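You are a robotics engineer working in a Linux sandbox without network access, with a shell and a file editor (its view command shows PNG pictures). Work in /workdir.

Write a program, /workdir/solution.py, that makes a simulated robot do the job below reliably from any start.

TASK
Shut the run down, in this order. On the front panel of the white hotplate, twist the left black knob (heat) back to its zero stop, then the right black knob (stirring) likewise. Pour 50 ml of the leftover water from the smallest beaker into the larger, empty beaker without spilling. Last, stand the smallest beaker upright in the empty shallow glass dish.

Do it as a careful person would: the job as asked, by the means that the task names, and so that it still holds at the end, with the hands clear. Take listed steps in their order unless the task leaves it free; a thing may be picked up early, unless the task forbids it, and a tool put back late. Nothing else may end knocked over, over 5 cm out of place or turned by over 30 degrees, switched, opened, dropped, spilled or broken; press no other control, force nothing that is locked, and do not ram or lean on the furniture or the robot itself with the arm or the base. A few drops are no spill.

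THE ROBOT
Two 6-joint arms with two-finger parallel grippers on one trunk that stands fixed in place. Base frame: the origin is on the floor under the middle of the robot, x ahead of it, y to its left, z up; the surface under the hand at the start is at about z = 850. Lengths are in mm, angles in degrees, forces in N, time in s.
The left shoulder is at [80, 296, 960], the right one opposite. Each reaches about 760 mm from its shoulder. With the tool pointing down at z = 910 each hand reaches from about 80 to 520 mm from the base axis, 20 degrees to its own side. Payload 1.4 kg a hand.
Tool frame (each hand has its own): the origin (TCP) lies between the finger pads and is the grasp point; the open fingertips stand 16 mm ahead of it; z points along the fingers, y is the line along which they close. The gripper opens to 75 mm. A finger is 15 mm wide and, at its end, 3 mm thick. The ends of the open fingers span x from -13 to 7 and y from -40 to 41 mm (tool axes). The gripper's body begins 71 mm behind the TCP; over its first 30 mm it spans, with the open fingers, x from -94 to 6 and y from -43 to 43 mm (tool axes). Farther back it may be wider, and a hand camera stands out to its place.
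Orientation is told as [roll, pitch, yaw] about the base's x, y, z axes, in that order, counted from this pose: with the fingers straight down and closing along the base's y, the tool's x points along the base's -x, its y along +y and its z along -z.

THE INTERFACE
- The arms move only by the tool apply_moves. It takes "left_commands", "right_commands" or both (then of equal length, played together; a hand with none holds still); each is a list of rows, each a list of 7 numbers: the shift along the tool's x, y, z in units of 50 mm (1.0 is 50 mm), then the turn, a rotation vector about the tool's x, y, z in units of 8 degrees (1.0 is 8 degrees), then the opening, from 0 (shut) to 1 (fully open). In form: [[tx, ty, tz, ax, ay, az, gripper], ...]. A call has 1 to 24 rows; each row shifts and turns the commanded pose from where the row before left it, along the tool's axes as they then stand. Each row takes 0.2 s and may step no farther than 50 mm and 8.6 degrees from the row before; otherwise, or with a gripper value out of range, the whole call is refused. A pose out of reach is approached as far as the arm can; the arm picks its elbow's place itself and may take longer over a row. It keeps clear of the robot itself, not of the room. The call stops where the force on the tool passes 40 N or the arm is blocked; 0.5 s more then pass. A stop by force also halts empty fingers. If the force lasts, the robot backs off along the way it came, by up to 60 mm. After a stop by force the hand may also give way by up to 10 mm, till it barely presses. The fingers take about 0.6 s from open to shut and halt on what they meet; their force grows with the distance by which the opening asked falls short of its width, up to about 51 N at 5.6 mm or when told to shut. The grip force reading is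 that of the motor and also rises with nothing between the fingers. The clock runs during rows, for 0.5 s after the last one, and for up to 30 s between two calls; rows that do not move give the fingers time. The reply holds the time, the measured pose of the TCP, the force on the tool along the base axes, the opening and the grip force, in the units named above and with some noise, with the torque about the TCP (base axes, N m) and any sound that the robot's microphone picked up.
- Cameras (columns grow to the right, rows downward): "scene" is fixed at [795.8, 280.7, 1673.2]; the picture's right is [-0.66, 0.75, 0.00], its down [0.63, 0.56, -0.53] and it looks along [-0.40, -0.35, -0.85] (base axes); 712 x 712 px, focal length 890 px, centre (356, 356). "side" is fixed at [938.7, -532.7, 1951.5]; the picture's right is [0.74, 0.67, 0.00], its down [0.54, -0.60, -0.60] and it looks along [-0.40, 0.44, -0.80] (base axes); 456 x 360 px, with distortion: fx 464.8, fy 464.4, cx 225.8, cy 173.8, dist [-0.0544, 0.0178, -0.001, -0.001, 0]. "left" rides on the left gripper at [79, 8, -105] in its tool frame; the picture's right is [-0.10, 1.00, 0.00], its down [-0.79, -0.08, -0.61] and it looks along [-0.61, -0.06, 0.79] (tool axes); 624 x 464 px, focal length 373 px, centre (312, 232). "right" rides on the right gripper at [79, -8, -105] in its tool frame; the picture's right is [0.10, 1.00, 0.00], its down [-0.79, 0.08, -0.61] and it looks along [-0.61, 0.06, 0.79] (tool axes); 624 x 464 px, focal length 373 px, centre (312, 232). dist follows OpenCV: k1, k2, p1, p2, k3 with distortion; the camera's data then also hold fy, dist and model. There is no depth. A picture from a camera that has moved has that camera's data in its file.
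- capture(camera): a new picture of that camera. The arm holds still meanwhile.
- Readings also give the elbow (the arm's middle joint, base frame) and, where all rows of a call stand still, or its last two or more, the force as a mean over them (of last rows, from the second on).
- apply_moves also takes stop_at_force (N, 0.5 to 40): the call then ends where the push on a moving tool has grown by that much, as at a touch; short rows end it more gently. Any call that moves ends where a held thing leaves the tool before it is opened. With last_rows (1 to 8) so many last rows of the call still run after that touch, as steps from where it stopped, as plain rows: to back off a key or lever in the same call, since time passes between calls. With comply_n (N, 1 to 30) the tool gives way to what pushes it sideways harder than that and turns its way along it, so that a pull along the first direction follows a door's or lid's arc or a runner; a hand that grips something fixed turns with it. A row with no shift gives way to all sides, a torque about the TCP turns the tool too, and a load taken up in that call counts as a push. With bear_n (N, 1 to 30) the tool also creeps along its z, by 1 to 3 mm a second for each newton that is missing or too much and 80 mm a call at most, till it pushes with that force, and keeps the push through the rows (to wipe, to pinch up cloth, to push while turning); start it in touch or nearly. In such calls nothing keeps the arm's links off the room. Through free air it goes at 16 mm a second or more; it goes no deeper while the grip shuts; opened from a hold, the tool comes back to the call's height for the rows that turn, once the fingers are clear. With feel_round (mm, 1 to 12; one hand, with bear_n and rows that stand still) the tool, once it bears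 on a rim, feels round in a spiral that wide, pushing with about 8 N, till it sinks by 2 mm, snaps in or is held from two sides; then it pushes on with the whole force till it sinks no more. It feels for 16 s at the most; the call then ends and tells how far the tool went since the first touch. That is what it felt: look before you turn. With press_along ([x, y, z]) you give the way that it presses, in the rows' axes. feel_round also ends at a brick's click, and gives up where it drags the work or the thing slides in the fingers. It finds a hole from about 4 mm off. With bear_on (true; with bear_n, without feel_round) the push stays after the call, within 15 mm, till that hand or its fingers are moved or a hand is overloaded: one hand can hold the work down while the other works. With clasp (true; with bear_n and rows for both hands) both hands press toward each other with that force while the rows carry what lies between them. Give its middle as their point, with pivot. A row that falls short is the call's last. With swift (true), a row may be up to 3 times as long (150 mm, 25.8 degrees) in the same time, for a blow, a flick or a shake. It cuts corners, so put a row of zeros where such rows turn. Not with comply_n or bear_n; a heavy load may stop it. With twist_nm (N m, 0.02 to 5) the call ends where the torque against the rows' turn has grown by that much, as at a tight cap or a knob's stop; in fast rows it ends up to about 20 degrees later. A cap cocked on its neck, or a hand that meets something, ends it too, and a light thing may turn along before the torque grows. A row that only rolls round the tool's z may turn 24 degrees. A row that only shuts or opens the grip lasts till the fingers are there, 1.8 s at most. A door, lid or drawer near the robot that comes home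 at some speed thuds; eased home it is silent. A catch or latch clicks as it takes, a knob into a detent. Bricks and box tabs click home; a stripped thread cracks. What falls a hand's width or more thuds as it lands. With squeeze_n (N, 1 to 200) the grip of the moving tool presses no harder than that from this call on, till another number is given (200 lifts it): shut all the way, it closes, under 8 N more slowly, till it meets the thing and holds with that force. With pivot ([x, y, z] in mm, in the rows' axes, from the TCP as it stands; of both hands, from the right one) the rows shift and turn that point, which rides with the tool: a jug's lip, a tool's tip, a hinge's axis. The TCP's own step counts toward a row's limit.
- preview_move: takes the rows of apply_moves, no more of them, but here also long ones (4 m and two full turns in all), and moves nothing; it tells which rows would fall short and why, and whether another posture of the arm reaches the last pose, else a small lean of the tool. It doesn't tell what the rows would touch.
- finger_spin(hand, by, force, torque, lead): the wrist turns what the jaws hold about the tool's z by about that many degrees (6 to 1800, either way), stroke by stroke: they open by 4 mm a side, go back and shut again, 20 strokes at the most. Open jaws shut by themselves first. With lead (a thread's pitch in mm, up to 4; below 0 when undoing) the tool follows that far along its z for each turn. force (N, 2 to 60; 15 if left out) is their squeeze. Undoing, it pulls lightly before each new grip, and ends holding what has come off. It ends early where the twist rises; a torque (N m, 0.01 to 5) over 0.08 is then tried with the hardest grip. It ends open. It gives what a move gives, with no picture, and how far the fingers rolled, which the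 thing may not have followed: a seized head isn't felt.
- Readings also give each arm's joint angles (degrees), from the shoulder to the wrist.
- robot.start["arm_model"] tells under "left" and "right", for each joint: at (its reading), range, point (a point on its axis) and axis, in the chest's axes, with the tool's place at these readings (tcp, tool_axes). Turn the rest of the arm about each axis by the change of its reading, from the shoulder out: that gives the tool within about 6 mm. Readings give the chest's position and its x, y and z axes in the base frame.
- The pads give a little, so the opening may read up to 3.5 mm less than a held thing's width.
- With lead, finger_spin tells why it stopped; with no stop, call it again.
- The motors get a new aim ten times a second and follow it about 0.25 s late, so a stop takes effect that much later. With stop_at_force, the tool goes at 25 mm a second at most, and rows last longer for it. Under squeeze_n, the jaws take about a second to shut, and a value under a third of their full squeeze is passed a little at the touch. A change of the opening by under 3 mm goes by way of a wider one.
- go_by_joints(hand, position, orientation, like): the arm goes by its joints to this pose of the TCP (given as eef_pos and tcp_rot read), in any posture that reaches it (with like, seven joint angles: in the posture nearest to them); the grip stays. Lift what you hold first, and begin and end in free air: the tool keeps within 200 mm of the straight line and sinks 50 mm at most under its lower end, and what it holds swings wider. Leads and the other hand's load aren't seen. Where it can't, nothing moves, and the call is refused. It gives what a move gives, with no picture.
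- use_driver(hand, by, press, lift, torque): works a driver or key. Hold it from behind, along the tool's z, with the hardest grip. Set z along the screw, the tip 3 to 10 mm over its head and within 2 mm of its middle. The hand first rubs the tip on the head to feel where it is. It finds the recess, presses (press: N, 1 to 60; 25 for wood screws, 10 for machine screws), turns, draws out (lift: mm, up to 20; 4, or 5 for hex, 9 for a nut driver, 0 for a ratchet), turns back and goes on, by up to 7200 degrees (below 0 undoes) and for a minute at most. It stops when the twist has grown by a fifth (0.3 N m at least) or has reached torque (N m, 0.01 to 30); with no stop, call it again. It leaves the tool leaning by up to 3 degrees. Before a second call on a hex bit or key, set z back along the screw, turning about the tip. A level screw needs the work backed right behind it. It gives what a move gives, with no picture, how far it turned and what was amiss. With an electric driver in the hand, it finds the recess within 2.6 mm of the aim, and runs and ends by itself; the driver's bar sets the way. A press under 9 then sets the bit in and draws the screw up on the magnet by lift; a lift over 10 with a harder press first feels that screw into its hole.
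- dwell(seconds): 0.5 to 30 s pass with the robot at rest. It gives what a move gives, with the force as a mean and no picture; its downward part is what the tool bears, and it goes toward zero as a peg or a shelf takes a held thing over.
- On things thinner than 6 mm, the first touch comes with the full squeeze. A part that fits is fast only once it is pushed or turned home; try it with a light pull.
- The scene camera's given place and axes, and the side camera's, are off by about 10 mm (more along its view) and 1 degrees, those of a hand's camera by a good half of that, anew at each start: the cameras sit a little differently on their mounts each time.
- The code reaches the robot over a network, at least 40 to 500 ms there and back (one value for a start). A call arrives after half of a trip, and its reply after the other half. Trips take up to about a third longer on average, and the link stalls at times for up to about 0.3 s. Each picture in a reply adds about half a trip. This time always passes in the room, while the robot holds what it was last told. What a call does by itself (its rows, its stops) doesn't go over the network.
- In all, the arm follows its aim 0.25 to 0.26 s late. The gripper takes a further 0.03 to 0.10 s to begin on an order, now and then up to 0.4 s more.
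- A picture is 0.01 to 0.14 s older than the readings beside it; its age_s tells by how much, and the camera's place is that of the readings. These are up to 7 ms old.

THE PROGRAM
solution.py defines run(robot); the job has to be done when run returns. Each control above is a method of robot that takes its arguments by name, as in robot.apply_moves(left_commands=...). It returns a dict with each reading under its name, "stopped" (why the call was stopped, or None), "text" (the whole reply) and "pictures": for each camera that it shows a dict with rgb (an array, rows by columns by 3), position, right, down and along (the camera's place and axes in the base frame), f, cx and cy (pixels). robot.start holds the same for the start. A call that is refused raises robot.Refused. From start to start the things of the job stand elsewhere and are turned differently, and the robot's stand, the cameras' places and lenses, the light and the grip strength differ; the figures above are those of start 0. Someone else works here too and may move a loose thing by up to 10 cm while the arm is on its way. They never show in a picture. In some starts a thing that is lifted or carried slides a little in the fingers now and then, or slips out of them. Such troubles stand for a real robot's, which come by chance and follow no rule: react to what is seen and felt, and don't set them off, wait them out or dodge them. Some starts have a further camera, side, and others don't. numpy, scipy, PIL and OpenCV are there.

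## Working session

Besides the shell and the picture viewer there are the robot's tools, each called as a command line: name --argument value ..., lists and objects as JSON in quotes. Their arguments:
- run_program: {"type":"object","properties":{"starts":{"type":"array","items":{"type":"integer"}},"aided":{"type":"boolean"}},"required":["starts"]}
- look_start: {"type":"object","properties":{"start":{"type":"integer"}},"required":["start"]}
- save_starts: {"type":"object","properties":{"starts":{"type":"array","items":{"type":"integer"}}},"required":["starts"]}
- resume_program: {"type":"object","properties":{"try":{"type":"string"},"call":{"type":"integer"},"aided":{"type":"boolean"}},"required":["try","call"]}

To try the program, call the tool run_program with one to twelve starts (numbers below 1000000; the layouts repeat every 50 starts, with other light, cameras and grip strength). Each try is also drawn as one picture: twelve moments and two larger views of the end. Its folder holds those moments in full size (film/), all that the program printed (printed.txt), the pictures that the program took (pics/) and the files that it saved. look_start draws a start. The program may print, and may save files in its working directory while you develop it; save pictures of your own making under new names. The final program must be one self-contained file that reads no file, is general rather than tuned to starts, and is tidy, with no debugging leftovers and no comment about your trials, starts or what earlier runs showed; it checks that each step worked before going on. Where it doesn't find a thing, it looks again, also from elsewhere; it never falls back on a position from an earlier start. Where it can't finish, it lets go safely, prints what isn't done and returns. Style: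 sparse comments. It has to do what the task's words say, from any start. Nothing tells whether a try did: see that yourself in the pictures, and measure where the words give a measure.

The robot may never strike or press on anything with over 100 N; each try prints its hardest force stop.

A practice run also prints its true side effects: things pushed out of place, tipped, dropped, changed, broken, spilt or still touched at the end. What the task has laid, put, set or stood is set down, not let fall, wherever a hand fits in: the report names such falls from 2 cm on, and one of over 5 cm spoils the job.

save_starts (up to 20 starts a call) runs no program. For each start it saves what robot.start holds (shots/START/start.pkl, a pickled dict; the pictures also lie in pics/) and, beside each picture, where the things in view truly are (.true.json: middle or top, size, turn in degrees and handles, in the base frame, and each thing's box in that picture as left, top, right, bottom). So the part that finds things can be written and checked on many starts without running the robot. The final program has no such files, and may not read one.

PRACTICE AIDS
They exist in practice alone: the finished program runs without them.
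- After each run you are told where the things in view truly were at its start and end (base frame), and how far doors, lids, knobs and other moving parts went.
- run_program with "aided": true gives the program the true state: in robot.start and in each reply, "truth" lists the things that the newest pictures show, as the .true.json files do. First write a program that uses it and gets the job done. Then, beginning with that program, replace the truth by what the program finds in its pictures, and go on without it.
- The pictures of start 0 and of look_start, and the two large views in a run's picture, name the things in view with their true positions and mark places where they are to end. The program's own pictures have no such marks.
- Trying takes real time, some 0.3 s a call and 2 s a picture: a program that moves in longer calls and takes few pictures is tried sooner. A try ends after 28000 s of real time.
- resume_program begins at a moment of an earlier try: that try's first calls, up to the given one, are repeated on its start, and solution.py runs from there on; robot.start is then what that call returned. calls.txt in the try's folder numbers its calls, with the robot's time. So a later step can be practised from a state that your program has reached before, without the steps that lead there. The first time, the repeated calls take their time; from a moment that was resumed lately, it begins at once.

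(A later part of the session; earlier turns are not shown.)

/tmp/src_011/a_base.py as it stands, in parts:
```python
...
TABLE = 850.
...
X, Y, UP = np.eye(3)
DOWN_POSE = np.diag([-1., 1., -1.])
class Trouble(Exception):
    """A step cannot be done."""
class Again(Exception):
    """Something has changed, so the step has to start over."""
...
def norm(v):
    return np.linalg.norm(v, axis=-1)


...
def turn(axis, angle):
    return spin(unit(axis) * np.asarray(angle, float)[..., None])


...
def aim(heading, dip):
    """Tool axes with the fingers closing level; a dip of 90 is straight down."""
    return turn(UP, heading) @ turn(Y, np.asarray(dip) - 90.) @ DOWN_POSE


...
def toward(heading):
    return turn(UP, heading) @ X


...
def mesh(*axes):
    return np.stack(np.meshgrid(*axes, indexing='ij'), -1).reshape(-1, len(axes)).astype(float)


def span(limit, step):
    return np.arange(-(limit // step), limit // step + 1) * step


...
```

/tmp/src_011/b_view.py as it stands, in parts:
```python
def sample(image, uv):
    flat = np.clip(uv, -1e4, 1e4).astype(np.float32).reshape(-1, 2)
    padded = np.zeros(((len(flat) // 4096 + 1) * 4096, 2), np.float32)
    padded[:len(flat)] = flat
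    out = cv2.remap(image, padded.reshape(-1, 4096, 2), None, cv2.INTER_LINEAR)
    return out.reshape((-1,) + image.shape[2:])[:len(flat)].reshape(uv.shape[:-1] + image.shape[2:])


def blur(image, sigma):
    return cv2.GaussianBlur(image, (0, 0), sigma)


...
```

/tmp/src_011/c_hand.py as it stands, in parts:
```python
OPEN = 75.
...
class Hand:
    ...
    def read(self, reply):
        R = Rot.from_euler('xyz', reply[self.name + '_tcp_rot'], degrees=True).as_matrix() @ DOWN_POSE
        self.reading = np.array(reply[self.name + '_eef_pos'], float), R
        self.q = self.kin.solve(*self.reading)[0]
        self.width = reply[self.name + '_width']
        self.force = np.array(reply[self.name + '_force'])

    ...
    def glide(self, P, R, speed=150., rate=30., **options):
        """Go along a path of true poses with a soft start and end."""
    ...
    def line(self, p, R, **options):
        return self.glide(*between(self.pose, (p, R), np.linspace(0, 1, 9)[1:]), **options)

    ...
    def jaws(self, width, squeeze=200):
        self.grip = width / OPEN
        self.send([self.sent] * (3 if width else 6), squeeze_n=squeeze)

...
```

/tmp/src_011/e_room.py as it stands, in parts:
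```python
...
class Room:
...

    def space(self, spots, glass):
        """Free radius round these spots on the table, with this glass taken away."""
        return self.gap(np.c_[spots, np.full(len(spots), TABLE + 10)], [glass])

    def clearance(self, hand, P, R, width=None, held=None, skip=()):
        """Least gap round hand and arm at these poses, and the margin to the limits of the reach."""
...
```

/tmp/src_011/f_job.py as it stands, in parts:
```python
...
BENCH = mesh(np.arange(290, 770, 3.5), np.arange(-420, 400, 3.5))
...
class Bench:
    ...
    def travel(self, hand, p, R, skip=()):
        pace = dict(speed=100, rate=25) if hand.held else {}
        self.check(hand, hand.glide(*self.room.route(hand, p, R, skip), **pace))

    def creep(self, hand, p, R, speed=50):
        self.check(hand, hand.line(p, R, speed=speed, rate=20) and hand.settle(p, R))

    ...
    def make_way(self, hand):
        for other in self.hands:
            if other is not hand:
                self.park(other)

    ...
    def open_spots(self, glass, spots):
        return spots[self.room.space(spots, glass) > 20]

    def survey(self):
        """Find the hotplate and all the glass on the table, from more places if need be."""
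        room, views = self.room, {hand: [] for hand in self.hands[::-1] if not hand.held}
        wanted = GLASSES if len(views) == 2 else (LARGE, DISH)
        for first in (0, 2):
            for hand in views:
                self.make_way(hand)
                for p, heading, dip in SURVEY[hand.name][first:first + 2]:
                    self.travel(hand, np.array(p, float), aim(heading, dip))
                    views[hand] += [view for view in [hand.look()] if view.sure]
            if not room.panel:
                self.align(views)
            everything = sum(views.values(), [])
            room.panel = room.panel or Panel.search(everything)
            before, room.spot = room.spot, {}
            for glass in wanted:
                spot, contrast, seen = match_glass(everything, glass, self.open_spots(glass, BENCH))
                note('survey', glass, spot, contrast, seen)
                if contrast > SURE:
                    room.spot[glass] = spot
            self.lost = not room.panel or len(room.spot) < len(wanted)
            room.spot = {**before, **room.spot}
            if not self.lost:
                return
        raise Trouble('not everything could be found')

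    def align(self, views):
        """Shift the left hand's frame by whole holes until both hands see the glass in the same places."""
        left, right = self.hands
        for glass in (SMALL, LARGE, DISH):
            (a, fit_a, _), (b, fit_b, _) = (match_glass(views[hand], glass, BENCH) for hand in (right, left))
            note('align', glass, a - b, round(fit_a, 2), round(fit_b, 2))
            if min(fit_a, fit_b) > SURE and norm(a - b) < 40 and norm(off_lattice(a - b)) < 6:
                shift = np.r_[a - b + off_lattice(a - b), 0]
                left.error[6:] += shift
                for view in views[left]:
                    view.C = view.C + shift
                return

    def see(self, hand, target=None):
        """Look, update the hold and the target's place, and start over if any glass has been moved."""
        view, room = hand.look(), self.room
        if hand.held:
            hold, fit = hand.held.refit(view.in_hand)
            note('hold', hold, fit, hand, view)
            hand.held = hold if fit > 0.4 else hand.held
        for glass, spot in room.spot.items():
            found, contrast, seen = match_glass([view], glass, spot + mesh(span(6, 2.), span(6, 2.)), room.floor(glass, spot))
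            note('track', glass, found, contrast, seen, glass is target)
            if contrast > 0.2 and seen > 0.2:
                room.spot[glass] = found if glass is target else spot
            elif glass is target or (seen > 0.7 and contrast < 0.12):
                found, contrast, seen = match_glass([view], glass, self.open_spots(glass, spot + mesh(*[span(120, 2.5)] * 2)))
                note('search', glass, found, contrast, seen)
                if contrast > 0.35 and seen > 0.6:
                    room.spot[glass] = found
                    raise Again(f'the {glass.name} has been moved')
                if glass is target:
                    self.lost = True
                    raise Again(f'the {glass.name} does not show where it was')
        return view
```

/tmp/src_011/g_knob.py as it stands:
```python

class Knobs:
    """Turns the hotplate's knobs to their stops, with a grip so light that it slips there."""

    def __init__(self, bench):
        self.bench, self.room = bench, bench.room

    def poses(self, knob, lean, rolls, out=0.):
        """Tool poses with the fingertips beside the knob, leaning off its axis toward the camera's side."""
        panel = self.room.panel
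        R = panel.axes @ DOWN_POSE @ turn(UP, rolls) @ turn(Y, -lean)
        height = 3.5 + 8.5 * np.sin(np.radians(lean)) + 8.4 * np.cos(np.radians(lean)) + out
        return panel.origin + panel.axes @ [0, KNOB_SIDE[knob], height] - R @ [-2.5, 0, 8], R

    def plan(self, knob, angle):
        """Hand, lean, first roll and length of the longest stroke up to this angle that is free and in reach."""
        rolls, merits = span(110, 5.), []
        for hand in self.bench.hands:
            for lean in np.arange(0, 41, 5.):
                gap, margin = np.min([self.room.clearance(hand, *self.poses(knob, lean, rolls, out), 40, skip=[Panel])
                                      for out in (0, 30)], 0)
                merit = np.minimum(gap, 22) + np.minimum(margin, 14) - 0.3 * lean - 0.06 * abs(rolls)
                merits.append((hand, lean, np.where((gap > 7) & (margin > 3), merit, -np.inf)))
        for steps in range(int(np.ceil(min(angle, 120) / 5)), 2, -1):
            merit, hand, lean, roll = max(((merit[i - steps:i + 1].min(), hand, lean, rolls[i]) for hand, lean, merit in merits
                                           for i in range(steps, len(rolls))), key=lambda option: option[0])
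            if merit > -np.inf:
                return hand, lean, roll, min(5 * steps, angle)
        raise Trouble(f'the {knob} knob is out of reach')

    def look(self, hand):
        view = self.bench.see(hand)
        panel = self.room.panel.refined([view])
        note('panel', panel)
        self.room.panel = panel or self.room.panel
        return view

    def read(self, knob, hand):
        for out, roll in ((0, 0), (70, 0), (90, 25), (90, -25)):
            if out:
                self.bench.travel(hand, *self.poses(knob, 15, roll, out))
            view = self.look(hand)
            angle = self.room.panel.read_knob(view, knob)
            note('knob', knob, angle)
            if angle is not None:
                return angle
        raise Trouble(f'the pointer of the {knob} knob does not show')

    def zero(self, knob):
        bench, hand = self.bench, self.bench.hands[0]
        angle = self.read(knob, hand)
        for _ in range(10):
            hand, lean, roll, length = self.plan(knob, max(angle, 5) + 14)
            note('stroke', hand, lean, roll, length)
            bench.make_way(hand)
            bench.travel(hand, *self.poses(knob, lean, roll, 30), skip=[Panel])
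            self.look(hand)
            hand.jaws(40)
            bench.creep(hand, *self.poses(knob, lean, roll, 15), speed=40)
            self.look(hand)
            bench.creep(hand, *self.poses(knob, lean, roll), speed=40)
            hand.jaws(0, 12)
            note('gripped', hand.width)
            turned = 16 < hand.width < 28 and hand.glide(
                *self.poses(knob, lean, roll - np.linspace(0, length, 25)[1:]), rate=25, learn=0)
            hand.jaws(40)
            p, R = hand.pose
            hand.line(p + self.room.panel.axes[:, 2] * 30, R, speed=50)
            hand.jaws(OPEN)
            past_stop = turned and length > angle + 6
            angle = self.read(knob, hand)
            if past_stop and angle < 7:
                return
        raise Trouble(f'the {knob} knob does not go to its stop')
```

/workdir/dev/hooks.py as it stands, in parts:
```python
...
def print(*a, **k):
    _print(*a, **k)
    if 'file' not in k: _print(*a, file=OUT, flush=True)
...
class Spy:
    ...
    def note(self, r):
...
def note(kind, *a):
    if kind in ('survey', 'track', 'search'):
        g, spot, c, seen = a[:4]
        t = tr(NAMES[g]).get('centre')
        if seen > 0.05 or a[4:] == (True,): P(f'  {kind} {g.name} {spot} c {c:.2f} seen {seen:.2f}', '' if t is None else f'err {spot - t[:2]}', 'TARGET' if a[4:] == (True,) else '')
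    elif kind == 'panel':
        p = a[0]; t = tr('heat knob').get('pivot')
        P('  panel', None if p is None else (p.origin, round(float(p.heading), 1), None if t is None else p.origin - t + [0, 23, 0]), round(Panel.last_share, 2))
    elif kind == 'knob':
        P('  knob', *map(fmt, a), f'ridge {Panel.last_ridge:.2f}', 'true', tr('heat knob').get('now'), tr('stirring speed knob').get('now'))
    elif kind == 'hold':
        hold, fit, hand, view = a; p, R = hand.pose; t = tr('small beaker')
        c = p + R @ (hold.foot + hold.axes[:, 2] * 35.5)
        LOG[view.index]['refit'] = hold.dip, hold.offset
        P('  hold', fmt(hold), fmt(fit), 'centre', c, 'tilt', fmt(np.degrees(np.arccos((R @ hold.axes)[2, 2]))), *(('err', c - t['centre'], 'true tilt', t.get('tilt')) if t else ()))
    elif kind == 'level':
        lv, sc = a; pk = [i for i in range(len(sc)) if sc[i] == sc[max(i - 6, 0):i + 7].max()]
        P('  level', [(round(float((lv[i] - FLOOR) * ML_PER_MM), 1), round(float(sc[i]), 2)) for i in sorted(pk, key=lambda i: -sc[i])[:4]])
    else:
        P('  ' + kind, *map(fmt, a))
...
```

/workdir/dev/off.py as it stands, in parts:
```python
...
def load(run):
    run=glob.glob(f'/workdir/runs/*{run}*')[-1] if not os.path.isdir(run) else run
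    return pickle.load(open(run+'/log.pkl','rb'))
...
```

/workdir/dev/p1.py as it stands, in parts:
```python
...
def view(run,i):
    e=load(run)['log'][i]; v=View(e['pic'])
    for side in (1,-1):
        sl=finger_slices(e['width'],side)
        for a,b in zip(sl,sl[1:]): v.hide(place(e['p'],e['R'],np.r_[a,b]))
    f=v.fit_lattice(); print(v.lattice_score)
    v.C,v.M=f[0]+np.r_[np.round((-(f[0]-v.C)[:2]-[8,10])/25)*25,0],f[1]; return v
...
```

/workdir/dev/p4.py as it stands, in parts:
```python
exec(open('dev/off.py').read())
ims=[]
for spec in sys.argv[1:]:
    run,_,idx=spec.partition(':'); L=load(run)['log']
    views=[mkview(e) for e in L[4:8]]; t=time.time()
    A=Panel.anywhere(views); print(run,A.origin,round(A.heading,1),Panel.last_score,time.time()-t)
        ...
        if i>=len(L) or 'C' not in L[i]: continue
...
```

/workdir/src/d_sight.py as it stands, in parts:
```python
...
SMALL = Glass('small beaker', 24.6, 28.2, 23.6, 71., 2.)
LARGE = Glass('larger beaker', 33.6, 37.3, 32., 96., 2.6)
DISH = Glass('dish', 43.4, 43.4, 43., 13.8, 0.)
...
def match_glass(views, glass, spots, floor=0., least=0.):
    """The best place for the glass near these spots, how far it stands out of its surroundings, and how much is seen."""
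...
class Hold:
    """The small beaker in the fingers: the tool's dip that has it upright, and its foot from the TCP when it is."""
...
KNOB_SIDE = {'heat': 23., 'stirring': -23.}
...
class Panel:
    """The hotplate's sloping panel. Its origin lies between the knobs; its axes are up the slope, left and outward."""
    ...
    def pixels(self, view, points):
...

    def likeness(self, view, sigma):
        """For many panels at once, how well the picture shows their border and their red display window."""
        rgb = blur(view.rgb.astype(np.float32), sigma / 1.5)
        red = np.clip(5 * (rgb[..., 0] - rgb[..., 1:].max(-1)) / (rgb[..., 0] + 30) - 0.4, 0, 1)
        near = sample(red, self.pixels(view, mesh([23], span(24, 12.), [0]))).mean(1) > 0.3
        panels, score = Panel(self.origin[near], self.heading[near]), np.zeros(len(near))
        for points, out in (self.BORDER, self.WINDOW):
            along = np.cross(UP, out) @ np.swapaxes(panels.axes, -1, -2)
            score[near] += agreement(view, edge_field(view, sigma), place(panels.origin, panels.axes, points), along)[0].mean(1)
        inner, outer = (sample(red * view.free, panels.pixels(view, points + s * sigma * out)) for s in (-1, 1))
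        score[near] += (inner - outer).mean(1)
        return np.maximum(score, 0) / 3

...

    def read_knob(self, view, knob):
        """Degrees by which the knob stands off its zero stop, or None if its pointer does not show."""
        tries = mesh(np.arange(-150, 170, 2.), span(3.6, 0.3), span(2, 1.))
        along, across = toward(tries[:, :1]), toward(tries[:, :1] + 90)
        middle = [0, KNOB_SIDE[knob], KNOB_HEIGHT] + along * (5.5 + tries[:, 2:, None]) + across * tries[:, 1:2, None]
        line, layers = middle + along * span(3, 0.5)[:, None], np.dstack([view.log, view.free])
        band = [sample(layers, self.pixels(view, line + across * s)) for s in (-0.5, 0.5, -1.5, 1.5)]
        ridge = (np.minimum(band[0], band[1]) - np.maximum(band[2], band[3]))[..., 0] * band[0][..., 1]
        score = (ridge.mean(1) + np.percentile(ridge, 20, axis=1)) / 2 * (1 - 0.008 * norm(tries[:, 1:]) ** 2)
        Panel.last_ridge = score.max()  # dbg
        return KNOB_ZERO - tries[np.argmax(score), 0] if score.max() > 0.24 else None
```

View /workdir/dev/v.png

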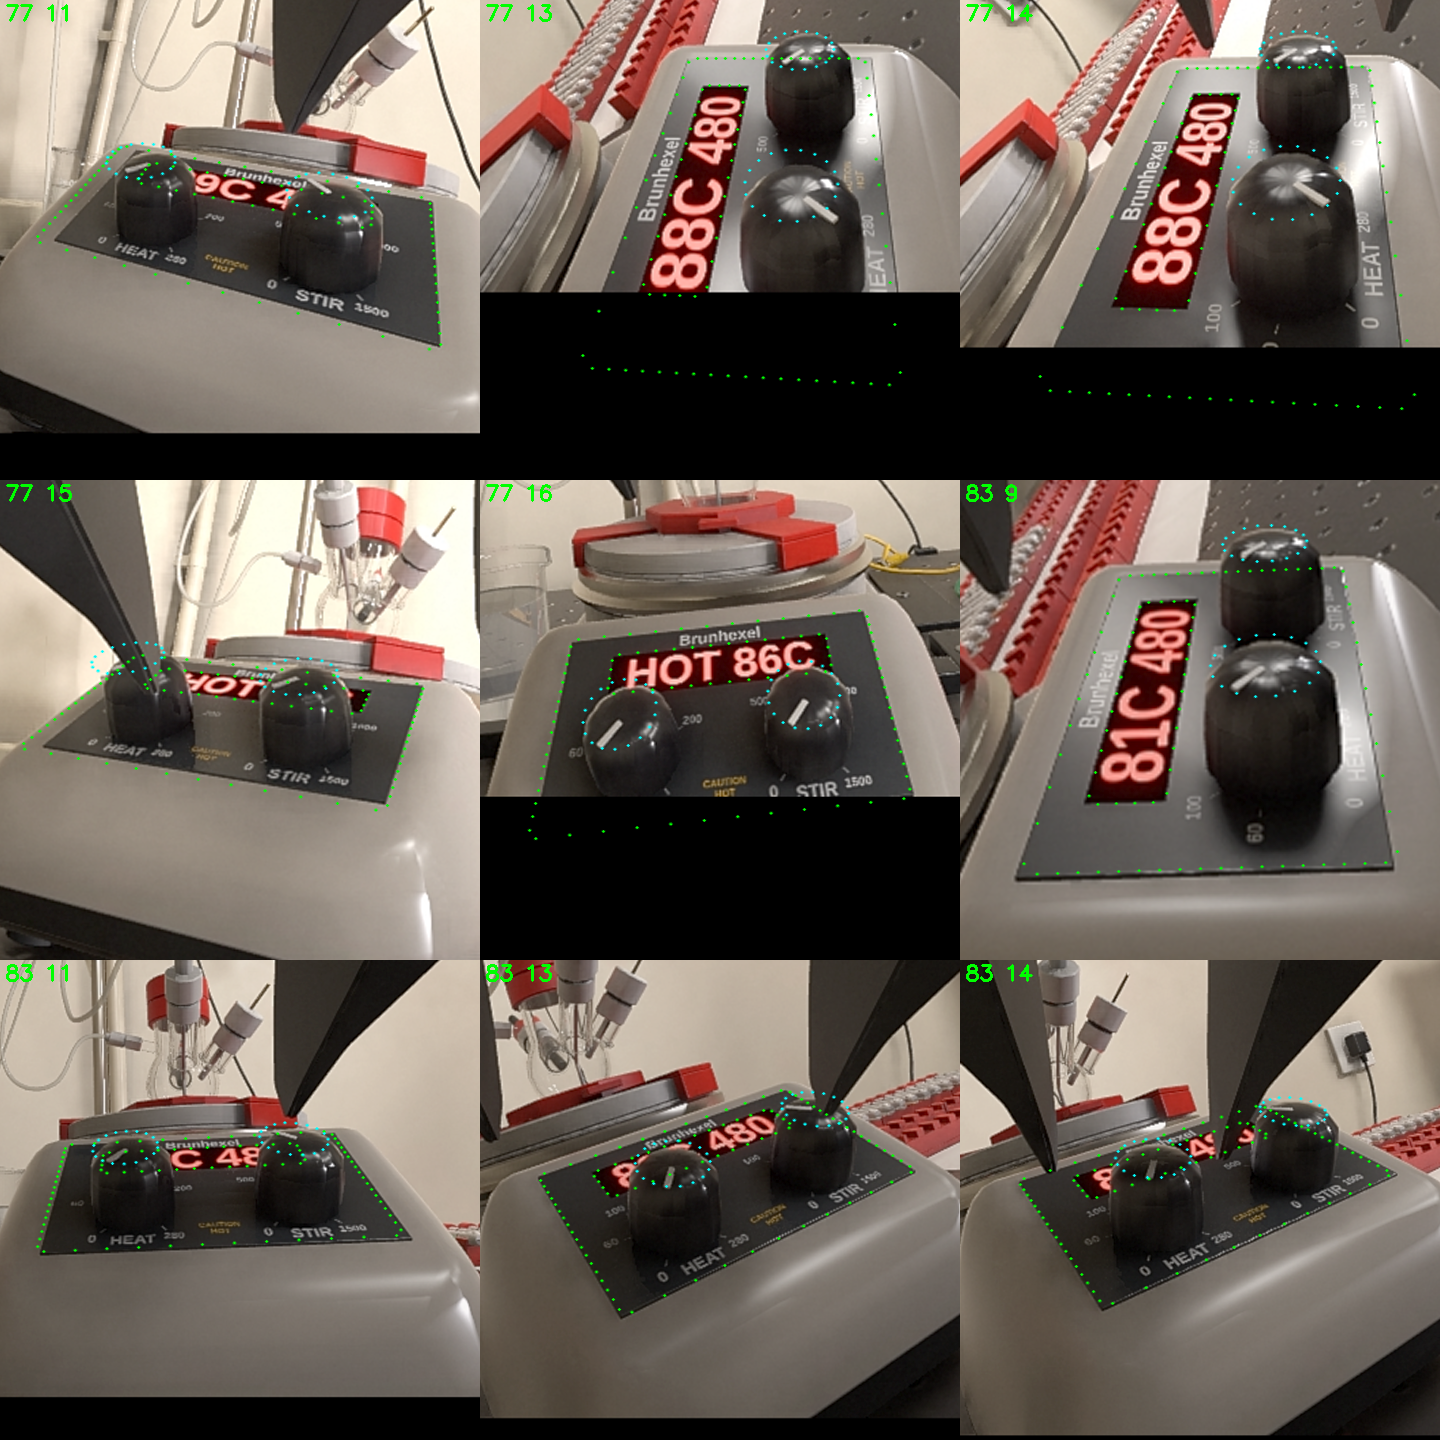

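```bash
cd /workdir && python - <<'E'
p='src/d_sight.py'; s=open(p).read()
old=s[s.index("    def likeness"):s.index("    def read_knob")]
new='''    def likeness(self, view, width):
        """For many panels at once, how well the picture shows them dark on white and with a red display window."""
        rgb = blur(view.rgb.astype(np.float32), 0.8)
        red = np.clip(5 * (rgb[..., 0] - rgb[..., 1:].max(-1)) / (rgb[..., 0] + 30) - 0.4, 0, 1)
        near = sample(red, self.pixels(view, mesh([23], span(24, 12.), [0]))).mean(1) > 0.3
        panels, score = Panel(self.origin[near], self.heading[near]), np.zeros(len(near))
        for (points, out), layer in ((self.BORDER, -1.5 * blur(view.log, 0.8)), (self.WINDOW, red)):
            layers = np.dstack([layer, view.free])
            for w in (width / 3, width):
                inner, outer = (sample(layers, panels.pixels(view, points + s * out)) for s in (-w, w))
                score[near] += (np.clip((inner - outer)[..., 0], -0.2, 1) * inner[..., 1] * outer[..., 1]).mean(1) / 4
        return score

    def search(self, views, *stages):
        """The panel near this one, or None. Each stage gives an edge width and the changes of x, y, z and heading."""
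        best = np.r_[self.origin, self.heading]
        for width, *changes in stages:
            tries = best + mesh(*changes)
            score = sum(Panel(tries[:, :3], tries[:, 3]).likeness(view, width) for view in views)
            best = tries[np.argmax(score)]
        Panel.last_score = score.max()  # dbg
        return Panel(best[:3], best[3]) if score.max() > 0.25 else None

    @classmethod
    def anywhere(cls, views):
        return cls(np.array([650, 130, cls.HEIGHT]), 0.).search(
            views, (4., span(200, 4.), span(270, 4.), [0], span(24, 12.)), (2., span(6, 1.), span(4, 1.), [0], span(8, 1.)))

    def nearby(self, view):
        return self.search([view], (2.4, *[span(12, 1.5)] * 3, [0]), (1.2, *[span(2, 0.5)] * 3, span(2, 0.5)))

'''
s=s.replace(old,new)
open(p,'w').write(s)
E
python dev/p4.py 011_start77:11,13,14,15,16 011_start83:9,11,13,14; python dev/p4.py 011_start53 011_start58 011_start85
```

```text
011_start77 [733. 221. 915.] 1.0 1.5400999262928963 1.694371223449707
  11 True dist 157 ang 53 (array([ 0. , -1.5, -1. ]), np.float64(-1.0)) score 0.45 t 0.27
  13 True dist 145 ang 46 (array([-1.5,  4.5,  0. ]), np.float64(-1.0)) score 0.43 t 0.33
  14 True dist 133 ang 51 (array([ 0.5,  0.5, -2. ]), np.float64(-0.5)) score 0.52 t 0.33
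  15 False dist 171 ang 59 (array([ 0.5,  1. , -3. ]), np.float64(-0.5)) score 0.41 t 0.26
  16 True dist 184 ang 27 (array([0. , 0.5, 0.5]), np.float64(-1.5)) score 0.60 t 0.31
011_start83 [720. 166. 915.] 1.0 1.2247627936303616 1.3176770210266113
  9 True dist 171 ang 56 (array([-0.5,  3.5,  0.5]), np.float64(-1.5)) score 0.57 t 0.32
  11 False dist 150 ang 53 (array([0., 5., 2.]), np.float64(-0.5)) score 0.46 t 0.29
  13 True dist 156 ang 50 (array([-2. ,  0.5, -0.5]), np.float64(-0.5)) score 0.54 t 0.28
  14 False dist 143 ang 56 (array([-2.5,  0.5, -1.5]), np.float64(0.0)) score 0.44 t 0.29
011_start53 [628. 163. 915.] 0.0 1.3811784870922565 1.6069300174713135
  8 True dist 471 ang 30 (array([ 0.5, -0.5, -1. ]), np.float64(0.5)) score 0.43 t 0.26
  9 True dist 186 ang 38 (array([-1. ,  0.5, -0.5]), np.float64(0.0)) score 0.59 t 0.30
  10 True dist 179 ang 42 (array([-2.,  1.,  0.]), np.float64(0.5)) score 0.49 t 0.25
  11 True dist 164 ang 30 (array([-1.5, -1. ,  0.5]), np.float64(-0.5)) score 0.63 t 0.24
  12 True dist 164 ang 30 (array([-1. , -0.5,  0.5]), np.float64(0.0)) score 0.62 t 0.25
  13 True dist 167 ang 29 (array([ 0., -1., -2.]), np.float64(1.0)) score 0.57 t 0.26
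  14 True dist 155 ang 32 (array([-0.5,  0.5, -0.5]), np.float64(0.0)) score 0.52 t 0.26
  15 True dist 183 ang 40 (array([-0.5, -0.5,  0. ]), np.float64(0.0)) score 0.59 t 0.26
  16 True dist 649 ang 52 (array([-4. , -4.5,  1.5]), np.float64(-0.5)) score 0.33 t 0.25
011_start58 [713. 214. 915.] -1.0 1.3183000180870295 1.3133442401885986
  8 True dist 542 ang 33 (array([ 4.,  0., -2.]), np.float64(1.0)) score 0.43 t 0.32
  9 True dist 181 ang 50 (array([ 1. ,  0. , -1.5]), np.float64(1.0)) score 0.61 t 0.31
  10 True dist 172 ang 55 (array([ 1.,  0., -1.]), np.float64(1.0)) score 0.51 t 0.28
  11 True dist 157 ang 45 (array([ 0.5, -1.5,  0. ]), np.float64(0.5)) score 0.61 t 0.25
  12 True dist 157 ang 44 (array([ 0., -1.,  0.]), np.float64(0.0)) score 0.62 t 0.26
  13 True dist 151 ang 39 (array([ 1.5, -0.5, -2. ]), np.float64(2.0)) score 0.53 t 0.33
  14 True dist 138 ang 44 (array([ 1.5, -1. , -2.5]), np.float64(1.5)) score 0.51 t 0.34
  15 True dist 177 ang 53 (array([ 0.5, -2. ,  0. ]), np.float64(1.0)) score 0.51 t 0.27
  16 True dist 738 ang 53 None score 0.25 t 0.25
011_start85 [725. 163. 915.] 0.0 1.2840481139719486 0.9711825847625732
  8 True dist 552 ang 34 (array([-0.5,  0.5, -0.5]), np.float64(0.0)) score 0.48 t 0.25
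  9 True dist 177 ang 50 (array([-1. ,  0.5, -2.5]), np.float64(0.0)) score 0.62 t 0.24
  10 True dist 171 ang 54 (array([-1.5,  1. , -1. ]), np.float64(0.0)) score 0.53 t 0.23
  11 True dist 156 ang 45 (array([-0.5,  0. , -1.5]), np.float64(-0.5)) score 0.57 t 0.21
  12 True dist 156 ang 45 (array([-1.,  0., -1.]), np.float64(-1.0)) score 0.58 t 0.21
  13 True dist 151 ang 38 (array([-1. ,  1. , -0.5]), np.float64(0.5)) score 0.40 t 0.27
  14 True dist 139 ang 44 (array([-0.5, -0.5, -2.5]), np.float64(0.5)) score 0.42 t 0.35
  15 True dist 173 ang 50 (array([-1., -2.,  0.]), np.float64(0.0)) score 0.54 t 0.29
  16 True dist 707 ang 50 None score 0.22 t 0.33
```

View /workdir/dev/v.png

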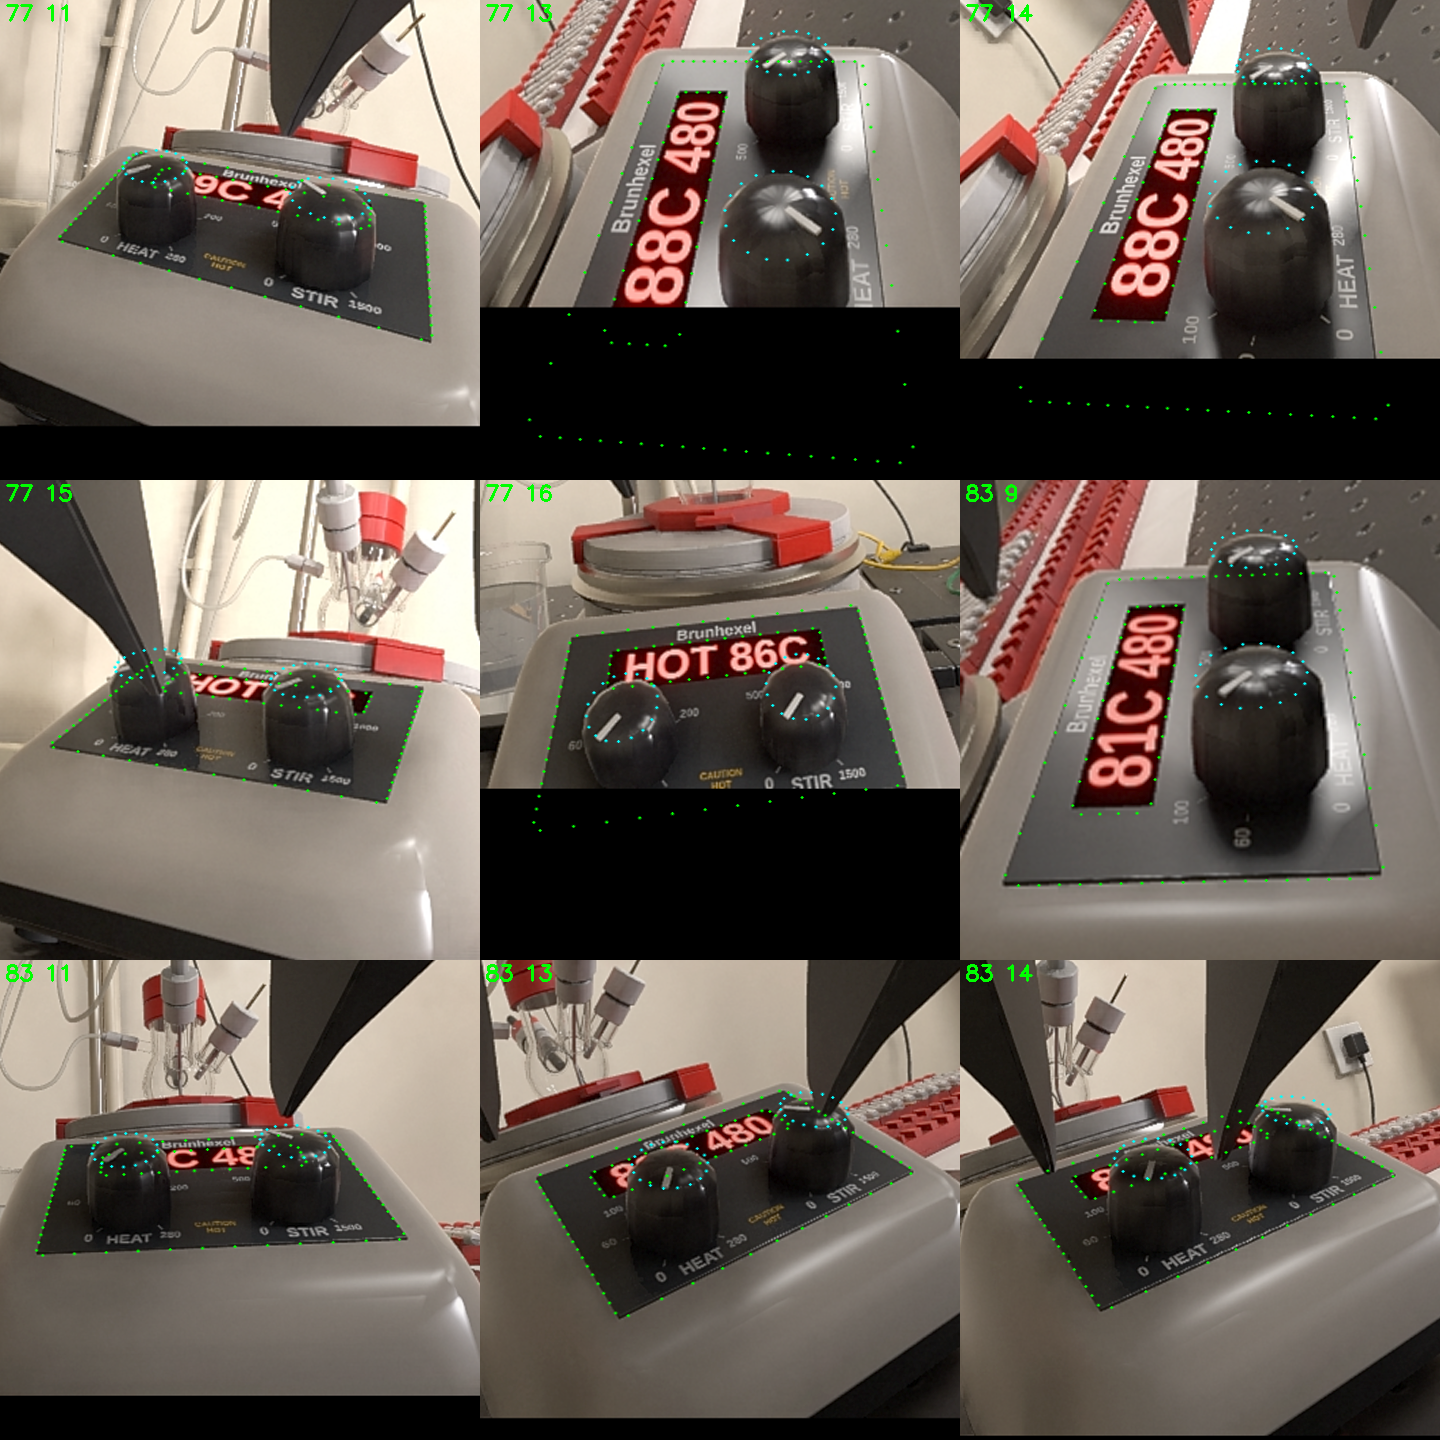

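```bash
cd /workdir && python - <<'E'
p='src/d_sight.py'; s=open(p).read()
s=s.replace('''    def search(self, views, *stages):''','''    def search(self, views, doubt, *stages):''')
s=s.replace('''            best = tries[np.argmax(score)]
        Panel.last_score''','''            best = tries[np.argmax(score - doubt * norm(tries[:, :3] - self.origin) ** 2)]
        Panel.last_score''')
s=s.replace("            views, (4., span(200","            views, 0, (4., span(200").replace("self.search([view], (2.4,","self.search([view], 5e-4, (2.4,")
open(p,'w').write(s)

p='src/f_job.py'; s=open(p).read()
s=s.replace("room.panel = room.panel or Panel.search(everything)","room.panel = Panel.anywhere(everything) or room.panel")
s=s.replace("match_glass(everything, glass, self.open_spots(glass, BENCH))","match_glass(everything, glass, self.open_spots(glass, BENCH), least=0.8)")
s=s.replace("(match_glass(views[hand], glass, BENCH) for hand","(match_glass(views[hand], glass, BENCH, least=0.8) for hand")
s=s.replace('''                found, contrast, seen = match_glass([view], glass, self.open_spots(glass, spot + mesh(*[span(120, 2.5)] * 2)))
                note('search', glass, found, contrast, seen)
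                if contrast > 0.35 and seen > 0.6:''','''                around = self.open_spots(glass, spot + mesh(span(120, 2.5), span(120, 2.5)))
                found, contrast, seen = match_glass([view], glass, around, least=0.6)
                note('search', glass, found, contrast, seen)
                if contrast > 0.35:''')
s=s.replace('''        return spots[self.room.space(spots, glass) > 20]''','''        return spots[self.room.space(spots, *([LARGE] if glass is LARGE else [SMALL, DISH])) > 20]''')
open(p,'w').write(s)

p='src/e_room.py'; s=open(p).read()
s=s.replace('''    def space(self, spots, glass):
        """Free radius round these spots on the table, with this glass taken away."""
        return self.gap(np.c_[spots, np.full(len(spots), TABLE + 10)], [glass])''','''    def space(self, spots, *skip):
        """Free radius round these spots on the table."""
        return self.gap(np.c_[spots, np.full(len(spots), TABLE + 10)], skip)''')
open(p,'w').write(s)

open('src/g_knob.py','w').write('''

class Knobs:
    """Turns the hotplate's knobs to their stops, with a grip so light that it slips there."""

    def __init__(self, bench):
        self.bench, self.room = bench, bench.room

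    @staticmethod
    def poses(panel, knob, lean, rolls, out=0.):
        """Tool poses with the fingertips beside the knob, leaning off its axis toward the camera's side."""
        R = panel.axes @ DOWN_POSE @ turn(UP, rolls) @ turn(Y, -lean)
        height = 3.5 + 8.5 * np.sin(np.radians(lean)) + 8.4 * np.cos(np.radians(lean)) + out
        return panel.origin + panel.axes @ [0, KNOB_SIDE[knob], height] - R @ [-2.5, 0, 8], R

    def plan(self, knob, angle):
        """Hand, lean, first roll and length of a stroke toward this angle that is free and in reach."""
        rolls, options = span(110, 5.), []
        for hand in self.bench.hands:
            for lean in np.arange(0, 41, 5.):
                gap, margin = np.min([self.room.clearance(hand, *self.poses(self.room.panel, knob, lean, rolls, out), 40,
                                                          skip=[Panel]) for out in (0, 30)], 0)
                merit = np.minimum(gap, 22) + np.minimum(margin, 14) - 0.3 * lean - 0.06 * abs(rolls)
                merit[(gap < 7) | (margin < 3)] = -np.inf
                for strokes in range(1, 6):
                    steps = int(np.ceil(angle / strokes / 5))
                    options += [(merit[i - steps:i + 1].min() - 7 * strokes, hand, lean, rolls[i], angle / strokes)
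                                for i in range(steps, len(rolls))]
        merit, *stroke = max(options, key=lambda option: option[0])
        if merit == -np.inf:
            raise Trouble(f'the {knob} knob is out of reach')
        return stroke

    def read(self, knob):
        """The knob's angle off its stop, as seen from in front of the panel."""
        bench, room = self.bench, self.room
        hand = bench.hands[0]
        bench.make_way(hand)
        for off, back, up in ((0, 110, 80), (-25, 110, 100), (10, 80, 110)):
            heading = room.panel.heading + off
            bench.travel(hand, room.panel.origin - toward(heading) * back + UP * up, aim(heading, 56), skip=[Panel])
            view = bench.see(hand)
            panel = room.panel.nearby(view)
            note('panel', panel)
            if not panel:
                bench.lost = True
                raise Again('the hotplate does not show where it was')
            room.panel = panel
            angle = panel.read_knob(view, knob)
            note('knob', knob, angle)
            if angle is not None:
                return angle
        raise Trouble(f'the pointer of the {knob} knob does not show')

    def stroke(self, knob, hand, lean, roll, length):
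        """Grip the knob, turn it toward zero and let go. False if it was not held."""
        bench, panel = self.bench, self.room.panel
        bench.make_way(hand)
        bench.travel(hand, *self.poses(panel, knob, lean, roll, 30), skip=[Panel])
        hand.jaws(40)
        for out in (15, 0):
            found = self.room.panel.nearby(bench.see(hand))
            note('panel', found)
            if not found and out:
                raise Again('the panel does not show from close by')
            panel = found or panel
            bench.creep(hand, *self.poses(panel, knob, lean, roll, out), speed=40)
        hand.jaws(0, 12)
        note('gripped', hand.width)
        rolls = roll - np.linspace(0, length, 25)[1:]
        turned = 16 < hand.width < 28 and hand.glide(*self.poses(panel, knob, lean, rolls), rate=25, learn=0)
        hand.jaws(40)
        p, R = hand.pose
        hand.line(p + panel.axes[:, 2] * 30, R, speed=50)
        hand.jaws(OPEN)
        return turned

    def zero(self, knob):
        angle = self.read(knob)
        for _ in range(9):
            hand, lean, roll, length = self.plan(knob, max(angle, 5) + 14)
            note('stroke', hand, lean, roll, length)
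            past_stop = self.stroke(knob, hand, lean, roll, length) and length > angle + 6
            angle = self.read(knob)
            if past_stop and angle < 7:
                return
        raise Trouble(f'the {knob} knob does not go to its stop')
''')

p='dev/hooks.py'; s=open(p).read()
s=s.replace("round(Panel.last_share, 2)","round(Panel.last_score, 2)")
open(p,'w').write(s)
E
python dev/plan.py
```

```text
 0 l 15/50/104 l 20/65/104 l: 48   -  50 | 48   -  54(  19, 65) |  -   -  54 r: 48  51  50 | 51  50  54(  23, 45) | 46  49  54 3.0
 1 l 30/65/104 l 35/70/104 l: 49   -  50 | 54   -  54(  24, 65) |  -   -  54 r: 50  49  50 | 54  48  54(  42, 45) | 54  22  54 3.0
 2 l 10/50/104 l 10/50/104 l: 50   -  50 | 54   -  54(  18, 65) | 54   -  54 r: 50  51  49 | 54  51  49(  16, 45) | 54  49   - 2.9
 3 l 10/50/104 l 10/50/104 l: 50   -  50 | 54   -  54(  18, 65) | 54   -  54 r: 50  51  30 | 54  51   -(  23, 45) | 54  49   - 2.8
 4 l 10/50/104 l 10/50/104 l: 47   -  50 | 49   -  54(  22, 65) | 54   -  54 r: 50  51  50 | 54  50  54(  33, 45) | 54  49  54 2.8
 5 l 25/60/104 l 25/35/52 l: 50   -  50 | 54   -  54(  30, 65) | 54   -  54 r: 50  47  42 | 54  40   -(  44, 55) | 54   -   - 2.8
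 6 l 25/60/104 l 30/65/104 l: 48   -  50 | 53   -  54(  28, 65) | 43   -  54 r: 50  49  50 | 54  48  54(  53, 45) | 51  25  54 2.8
 7 l 10/50/104 l 15/50/104 l: 50   -  50 | 54   -  54(  20, 65) | 54   -  54 r: 50  51  49 | 54  50   -(  27, 45) | 54  49   - 2.9
 8 l 25/55/104 l 25/60/104 l: 50   -  50 | 53   -  54(  29, 65) |  -   -  54 r:  -  48   - |  -  41   -(  32, 55) |  -   -   - 2.9
 9 l 25/60/104 l 25/35/52 l: 47   -  50 | 51   -  54(  24, 65) | 21   -  54 r: 34  51   - | 34  50   -(  35, 45) | 25  49   - 3.0
10 l 10/50/104 l 10/50/104 l: 50   -  50 | 54   -  54(  18, 65) | 54   -  54 r: 50  52  43 | 54  51   -(  23, 45) | 54  49   - 3.0
11 l 15/90/104 l 20/60/52 l: 50   -  50 | 54   -  54(  22, 65) | 54   -  54 r: 45  51  50 | 49  50  54(  29, 45) | 48  49  54 2.8
12 l 10/50/104 l 10/15/52 l: 40  48  50 | 44  41  54( -22, 55) | 53   -  54 r:  -  51  47 |  -  50  48(  48, 45) |  -  49  27 2.7
13 l 15/50/104 l 20/65/104 l: 47   -  50 | 52   -  54(  25, 65) |  -   -  54 r: 50  49  50 | 54  48  54( -24,-45) | 54  31  54 2.5
14 l 25/35/52 l 30/70/104 l: 50   -  50 | 54   -  54(  28, 65) | 44   -  54 r: 50  48  50 | 54  40  54(  39, 55) | 54   -   - 2.6
15 l 25/55/104 l 25/60/104 l: 50  35  50 | 54  30  54( -21, 65) | 46   -  54 r: 40  51  49 | 34  50  53(  44, 45) |  -  48   - 2.6
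16 l 15/50/104 l 20/70/104 l: 40  33  50 | 40  19  54( -68,-65) | 34   -  54 r: 34  51  50 | 33  51  54(  29, 45) | 33  49   - 2.6
17 l 10/50/104 l 10/50/104 l: 43  41  50 | 43  40  54( -13, 55) | 41   -  54 r:  -  51  50 |  -  50  54(  46, 45) |  -  49  54 2.6
18 l 10/85/104 l 10/45/104 l: 50  48  50 | 54  40  54( -14, 55) | 54   -  54 r:  -  51  50 |  -  50  54(  47, 45) |  -  49  54 2.6
19 l 10/50/104 l 10/15/52 l: 47   -  50 | 52   -  54(  22, 65) | 53   -  54 r: 38  50  39 |  -  49  29(  34, 45) |  -  46   - 2.6
20 l 25/45/52 l 25/55/52 l: 47   -  50 | 52   -  54(  33, 65) | 49   -  54 r:  -  46  49 |  -  40  42(  49, 55) |  -   -   - 3.0
21 l 15/50/104 l 20/85/104 l: 49   -  50 | 52   -  54(  21, 65) | 52   -  54 r: 46  51  50 | 49  50  54(  24, 45) | 52  48  54 3.0
22 l 10/50/104 l 15/50/104 l: 48   -  50 | 48   -  54(  23, 65) |  -   -  54 r:  -  51  50 | 32  50  54(  33, 45) | 36  49  54 2.9
23 l 15/50/104 l 20/65/104 l: 49   -  50 | 54   -  54(  19, 65) |  -   -  54 r: 50  51  50 | 54  50  54(  22, 45) | 54  49  54 3.0
24 l 25/60/104 l 25/35/52 l: 50   -  50 | 54   -  54(  25, 65) |  -   -  54 r: 50  49  50 | 54  49  48(  39, 45) | 46  38   - 2.9
25 l 10/50/104 l 10/50/104 l: 47  29  50 | 52   -  54(  17, 65) | 54   -  54 r: 47  52  50 | 51  51  54(  26, 45) | 51  49  54 3.0
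26 l 15/50/104 l 20/70/104 l: 49  24  50 | 53   -  54(  37, 65) |  -   -  54 r: 50  40  50 | 54  34  54(  36, 65) | 54   -  54 3.0
27 l 25/70/104 l 20/35/52 l: 48   -  50 | 53   -  54(  39, 65) |  -   -  54 r:  -  22  50 |  -   -  54(  93, 65) |  -   -  54 3.0
28 l 15/90/104 l 15/60/104 l: 50   -  50 | 54   -  54(  18, 65) | 54   -  54 r: 47  51  50 | 45  50  54(  23, 45) |  -  49  54 3.0
29 l 25/60/104 l 25/35/52 l: 50   -  50 | 52   -  54(  30, 65) |  -   -  54 r: 45  49   - |  -  49   -(  49, 45) |  -  35   - 2.9
30 l 15/50/104 l 20/65/104 l: 50   -  50 | 54   -  54(  23, 65) | 54   -  54 r: 50  51  50 | 53  50  50(  34, 45) | 53  49   - 3.0
31 l 10/50/104 l 15/50/104 l: 49   -  50 | 52   -  54(  28, 65) | 52   -  54 r: 50  50  50 | 54  49  54(  48, 45) | 54  40  48 3.0
32 l 30/65/104 l 25/35/52 l: 49   -  50 | 54   -  54(  25, 65) |  -   -  54 r: 50  49  48 | 54  49  52(  36, 45) |  -  33   - 3.0
33 l 25/55/52 l 35/75/52 l: 50   -  50 | 54   -  54(  28, 65) | 54   -  54 r: 47  50  50 | 45  49  54(  47, 45) |  -  42  53 2.9
34 l 10/50/104 l 15/50/104 l: 39  34  50 | 36  25  54( -25, 65) | 40   -  54 r:  -  51  50 | 31  50  54(  42, 45) | 30  49  54 3.0
35 l 25/60/104 l 25/35/52 l: 33  30  50 |  -   -  54(  30, 65) |  -   -  54 r:  -  50   - |  -  49   -(  53, 45) |  -  45   - 2.8
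36 l 10/50/104 l 15/20/52 l: 42   -  50 | 41   -  54(  21, 65) | 48   -  54 r: 39  51  50 | 39  51  54(  25, 45) |  -  49  54 2.9
37 l 10/50/104 l 15/20/52 l: 50   -  50 | 54   -  54(  20, 65) | 54   -  54 r: 42  51  50 | 44  50  54(  28, 45) |  -  49  54 2.8
38 l 10/50/104 l 15/50/104 l: 48   -  50 | 53   -  54(  28, 65) | 54   -  54 r: 50  49  50 | 54  49  54( -16,-45) | 54  32  54 2.7
39 l 10/50/104 l 15/50/104 l: 49   -  50 | 53   -  54(  26, 65) |  -   -  54 r: 50  49  50 | 54  49  54(  39, 45) | 54  33  54 2.8
```

```bash
cd /workdir && grep -n "least\|doubt\|def space\|anywhere\|nearby" src/*.py | cut -c1-170 && wc -l src/*.py
```

```text
src/a_base.py:10:from scipy.optimize import least_squares, minimize
src/b_view.py:127:        fit = least_squares(misfit, x, loss='cauchy')
src/c_hand.py:4:# Slices of a finger: tool z, least tool x, thickness. The greatest x is 6 throughout.
src/d_sight.py:76:def match_glass(views, glass, spots, floor=0., least=0.):
src/d_sight.py:80:        return np.where(seen >= least, score, -0.1), seen
src/d_sight.py:183:    def search(self, views, doubt, *stages):
src/d_sight.py:189:            best = tries[np.argmax(score - doubt * norm(tries[:, :3] - self.origin) ** 2)]
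src/d_sight.py:194:    def anywhere(cls, views):
src/d_sight.py:198:    def nearby(self, view):
src/e_room.py:45:    def space(self, spots, *skip):
src/f_job.py:7:SURE = 0.3    # least contrast of a glass that is taken as found
src/f_job.py:77:            room.panel = Panel.anywhere(everything) or room.panel
src/f_job.py:80:                spot, contrast, seen = match_glass(everything, glass, self.open_spots(glass, BENCH), least=0.8)
src/f_job.py:94:            (a, fit_a, _), (b, fit_b, _) = (match_glass(views[hand], glass, BENCH, least=0.8) for hand in (right, left))
src/f_job.py:117:                found, contrast, seen = match_glass([view], glass, around, least=0.6)
src/g_knob.py:43:            panel = room.panel.nearby(view)
src/g_knob.py:62:            found = self.room.panel.nearby(bench.see(hand))
  141 src/a_base.py
  129 src/b_view.py
  205 src/c_hand.py
  211 src/d_sight.py
   95 src/e_room.py
  125 src/f_job.py
   87 src/g_knob.py
  199 src/h_beaker.py
   30 src/i_run.py
 1222 total
```

```bash
cd /workdir && cat > dev/q1.py <<'E'
exec(open('dev/off.py').read())
for run in sys.argv[1:]:
    L=load(run)['log']; print(run)
    for i,e in enumerate(L):
        if 'held' in e and 'small beaker' in e['truth']:
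            t=e['truth']['small beaker']; p,R=e['tool']; H=Hold(*e.get('refit',e['held']))
            est=np.degrees(np.arccos((R@H.axes)[2,2]))
            print(i,'call',e['call'],'est %.1f'%est,'true',t.get('tilt'),'centre err',p+R@(H.foot+H.axes[:,2]*35.5)-t['centre'],'w',e['width'],{k:v for k,v in t.items() if k not in('name','centre','box','tilt','size')} if i%10==0 else '')
E
python dev/q1.py 011_start58 011_start51 010_start150
```

```text
011_start58
23 call 68 est 1.3 true 1 centre err [-3.9  1.2 -0.1] w 53.2 
24 call 71 est 0.7 true 1 centre err [-3.7 -0.4  0.1] w 53.2 
25 call 73 est 0.1 true 0 centre err [-1.8  3.2 -0.1] w 53.2 
26 call 75 est 42.9 true 43 centre err [-4.7  1.1 -1.1] w 53.2 
27 call 79 est 72.6 true 72 centre err [-4.9  0.6 -0.9] w 53.0 
28 call 81 est 0.3 true 0 centre err [-3.5 -0.3 -0.6] w 53.0 
29 call 84 est 65.2 true 65 centre err [-4.   0.3 -1. ] w 53.0 
30 call 87 est 74.3 true 74 centre err [-4.1  0.7 -0.2] w 53.0 {'yaw': 166.0, 'foot_top_z': [937.0, 1030.0]}
31 call 89 est 0.5 true 1 centre err [-3.   0.5  0.7] w 53.0 
32 call 92 est 66.2 true 65 centre err [-5.4  0.7  0.4] w 53.0 
33 call 95 est 75.1 true 74 centre err [-5.   0.8 -0.3] w 53.0 
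34 call 97 est 0.4 true 1 centre err [-4.  -0.  -0.4] w 53.0 
35 call 100 est 66.5 true 65 centre err [-6.1  0.1  0.7] w 53.0 
36 call 103 est 75.8 true 75 centre err [-5.9  0.7  0.8] w 53.0 
37 call 105 est 0.2 true 2 centre err [-3.9 -0.3 -0.6] w 53.0 
38 call 107 est 0.4 true 2 centre err [-3.3 -0.2  0.1] w 53.0 
43 call 122 est 0.8 true 1 centre err [-2.5 -1.  -0.1] w 51.7 
44 call 124 est 0.6 true 1 centre err [-5.3  0.4 -0.7] w 51.7 
49 call 140 est 0.6 true 0 centre err [ -5.9 -10.9  -4.3] w 53.5 
50 call 143 est 1.0 true 1 centre err [-1.8 -2.4 -4.3] w 53.5 {'yaw': -113.0, 'foot_top_z': [920.0, 992.0]}
51 call 145 est 0.7 true 1 centre err [-4.9 -2.1 -0.9] w 53.5 
011_start51
23 call 72 est 0.2 true 0 centre err [-11.1   4.9  -0.4] w 51.9 
24 call 74 est 1.0 true 1 centre err [-11.1   4.9  -1. ] w 51.9 
25 call 76 est 0.5 true 1 centre err [-10.3   5.5   0. ] w 51.9 
26 call 78 est 42.7 true 43 centre err [-12.4   4.8  -0.5] w 51.9 
27 call 82 est 72.8 true 72 centre err [-12.5   4.9  -1. ] w 51.7 
28 call 84 est 0.2 true 0 centre err [-10.4   5.7  -0. ] w 51.7 
29 call 87 est 65.5 true 65 centre err [-12.7   6.   -1. ] w 51.7 
30 call 90 est 74.4 true 74 centre err [-12.6   5.3  -1.4] w 51.7 {'yaw': 167.0, 'foot_top_z': [936.0, 1029.0]}
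31 call 92 est 0.2 true 1 centre err [-11.4   4.6  -0.3] w 51.7 
32 call 95 est 0.5 true 1 centre err [-10.4   5.4   0.8] w 51.7 
33 call 97 est 0.4 true 1 centre err [-9.   5.1  0. ] w 51.7 
010_start150
11 call 31 est 0.4 true 0 centre err [20.2  0.5 -0.1] w 52.5 
12 call 33 est 0.7 true 1 centre err [21.1  2.6 -0.2] w 52.5 
13 call 35 est 0.4 true 1 centre err [20.1  2.5 -0. ] w 52.5 
14 call 37 est 39.8 true 40 centre err [17.4  2.1  0.6] w 52.5 
15 call 41 est 68.3 true 68 centre err [17.8  2.1  0.7] w 52.2 
16 call 43 est 0.5 true 1 centre err [19.9  2.   0.2] w 52.2 
17 call 45 est 54.3 true 61 centre err [13.9  4.9  4.8] w 52.2 
18 call 49 est 69.5 true 76 centre err [14.8  6.5  5.3] w 52.2 
19 call 51 est 0.1 true 8 centre err [14.3  0.9  3.1] w 52.2 
20 call 53 est 8.4 true 9 centre err [19.3  3.7  0.1] w 52.2 {'yaw': -57.0, 'foot_top_z': [904.0, 983.0]}
21 call 55 est 0.8 true 1 centre err [20.   3.3  0.5] w 52.2 
```

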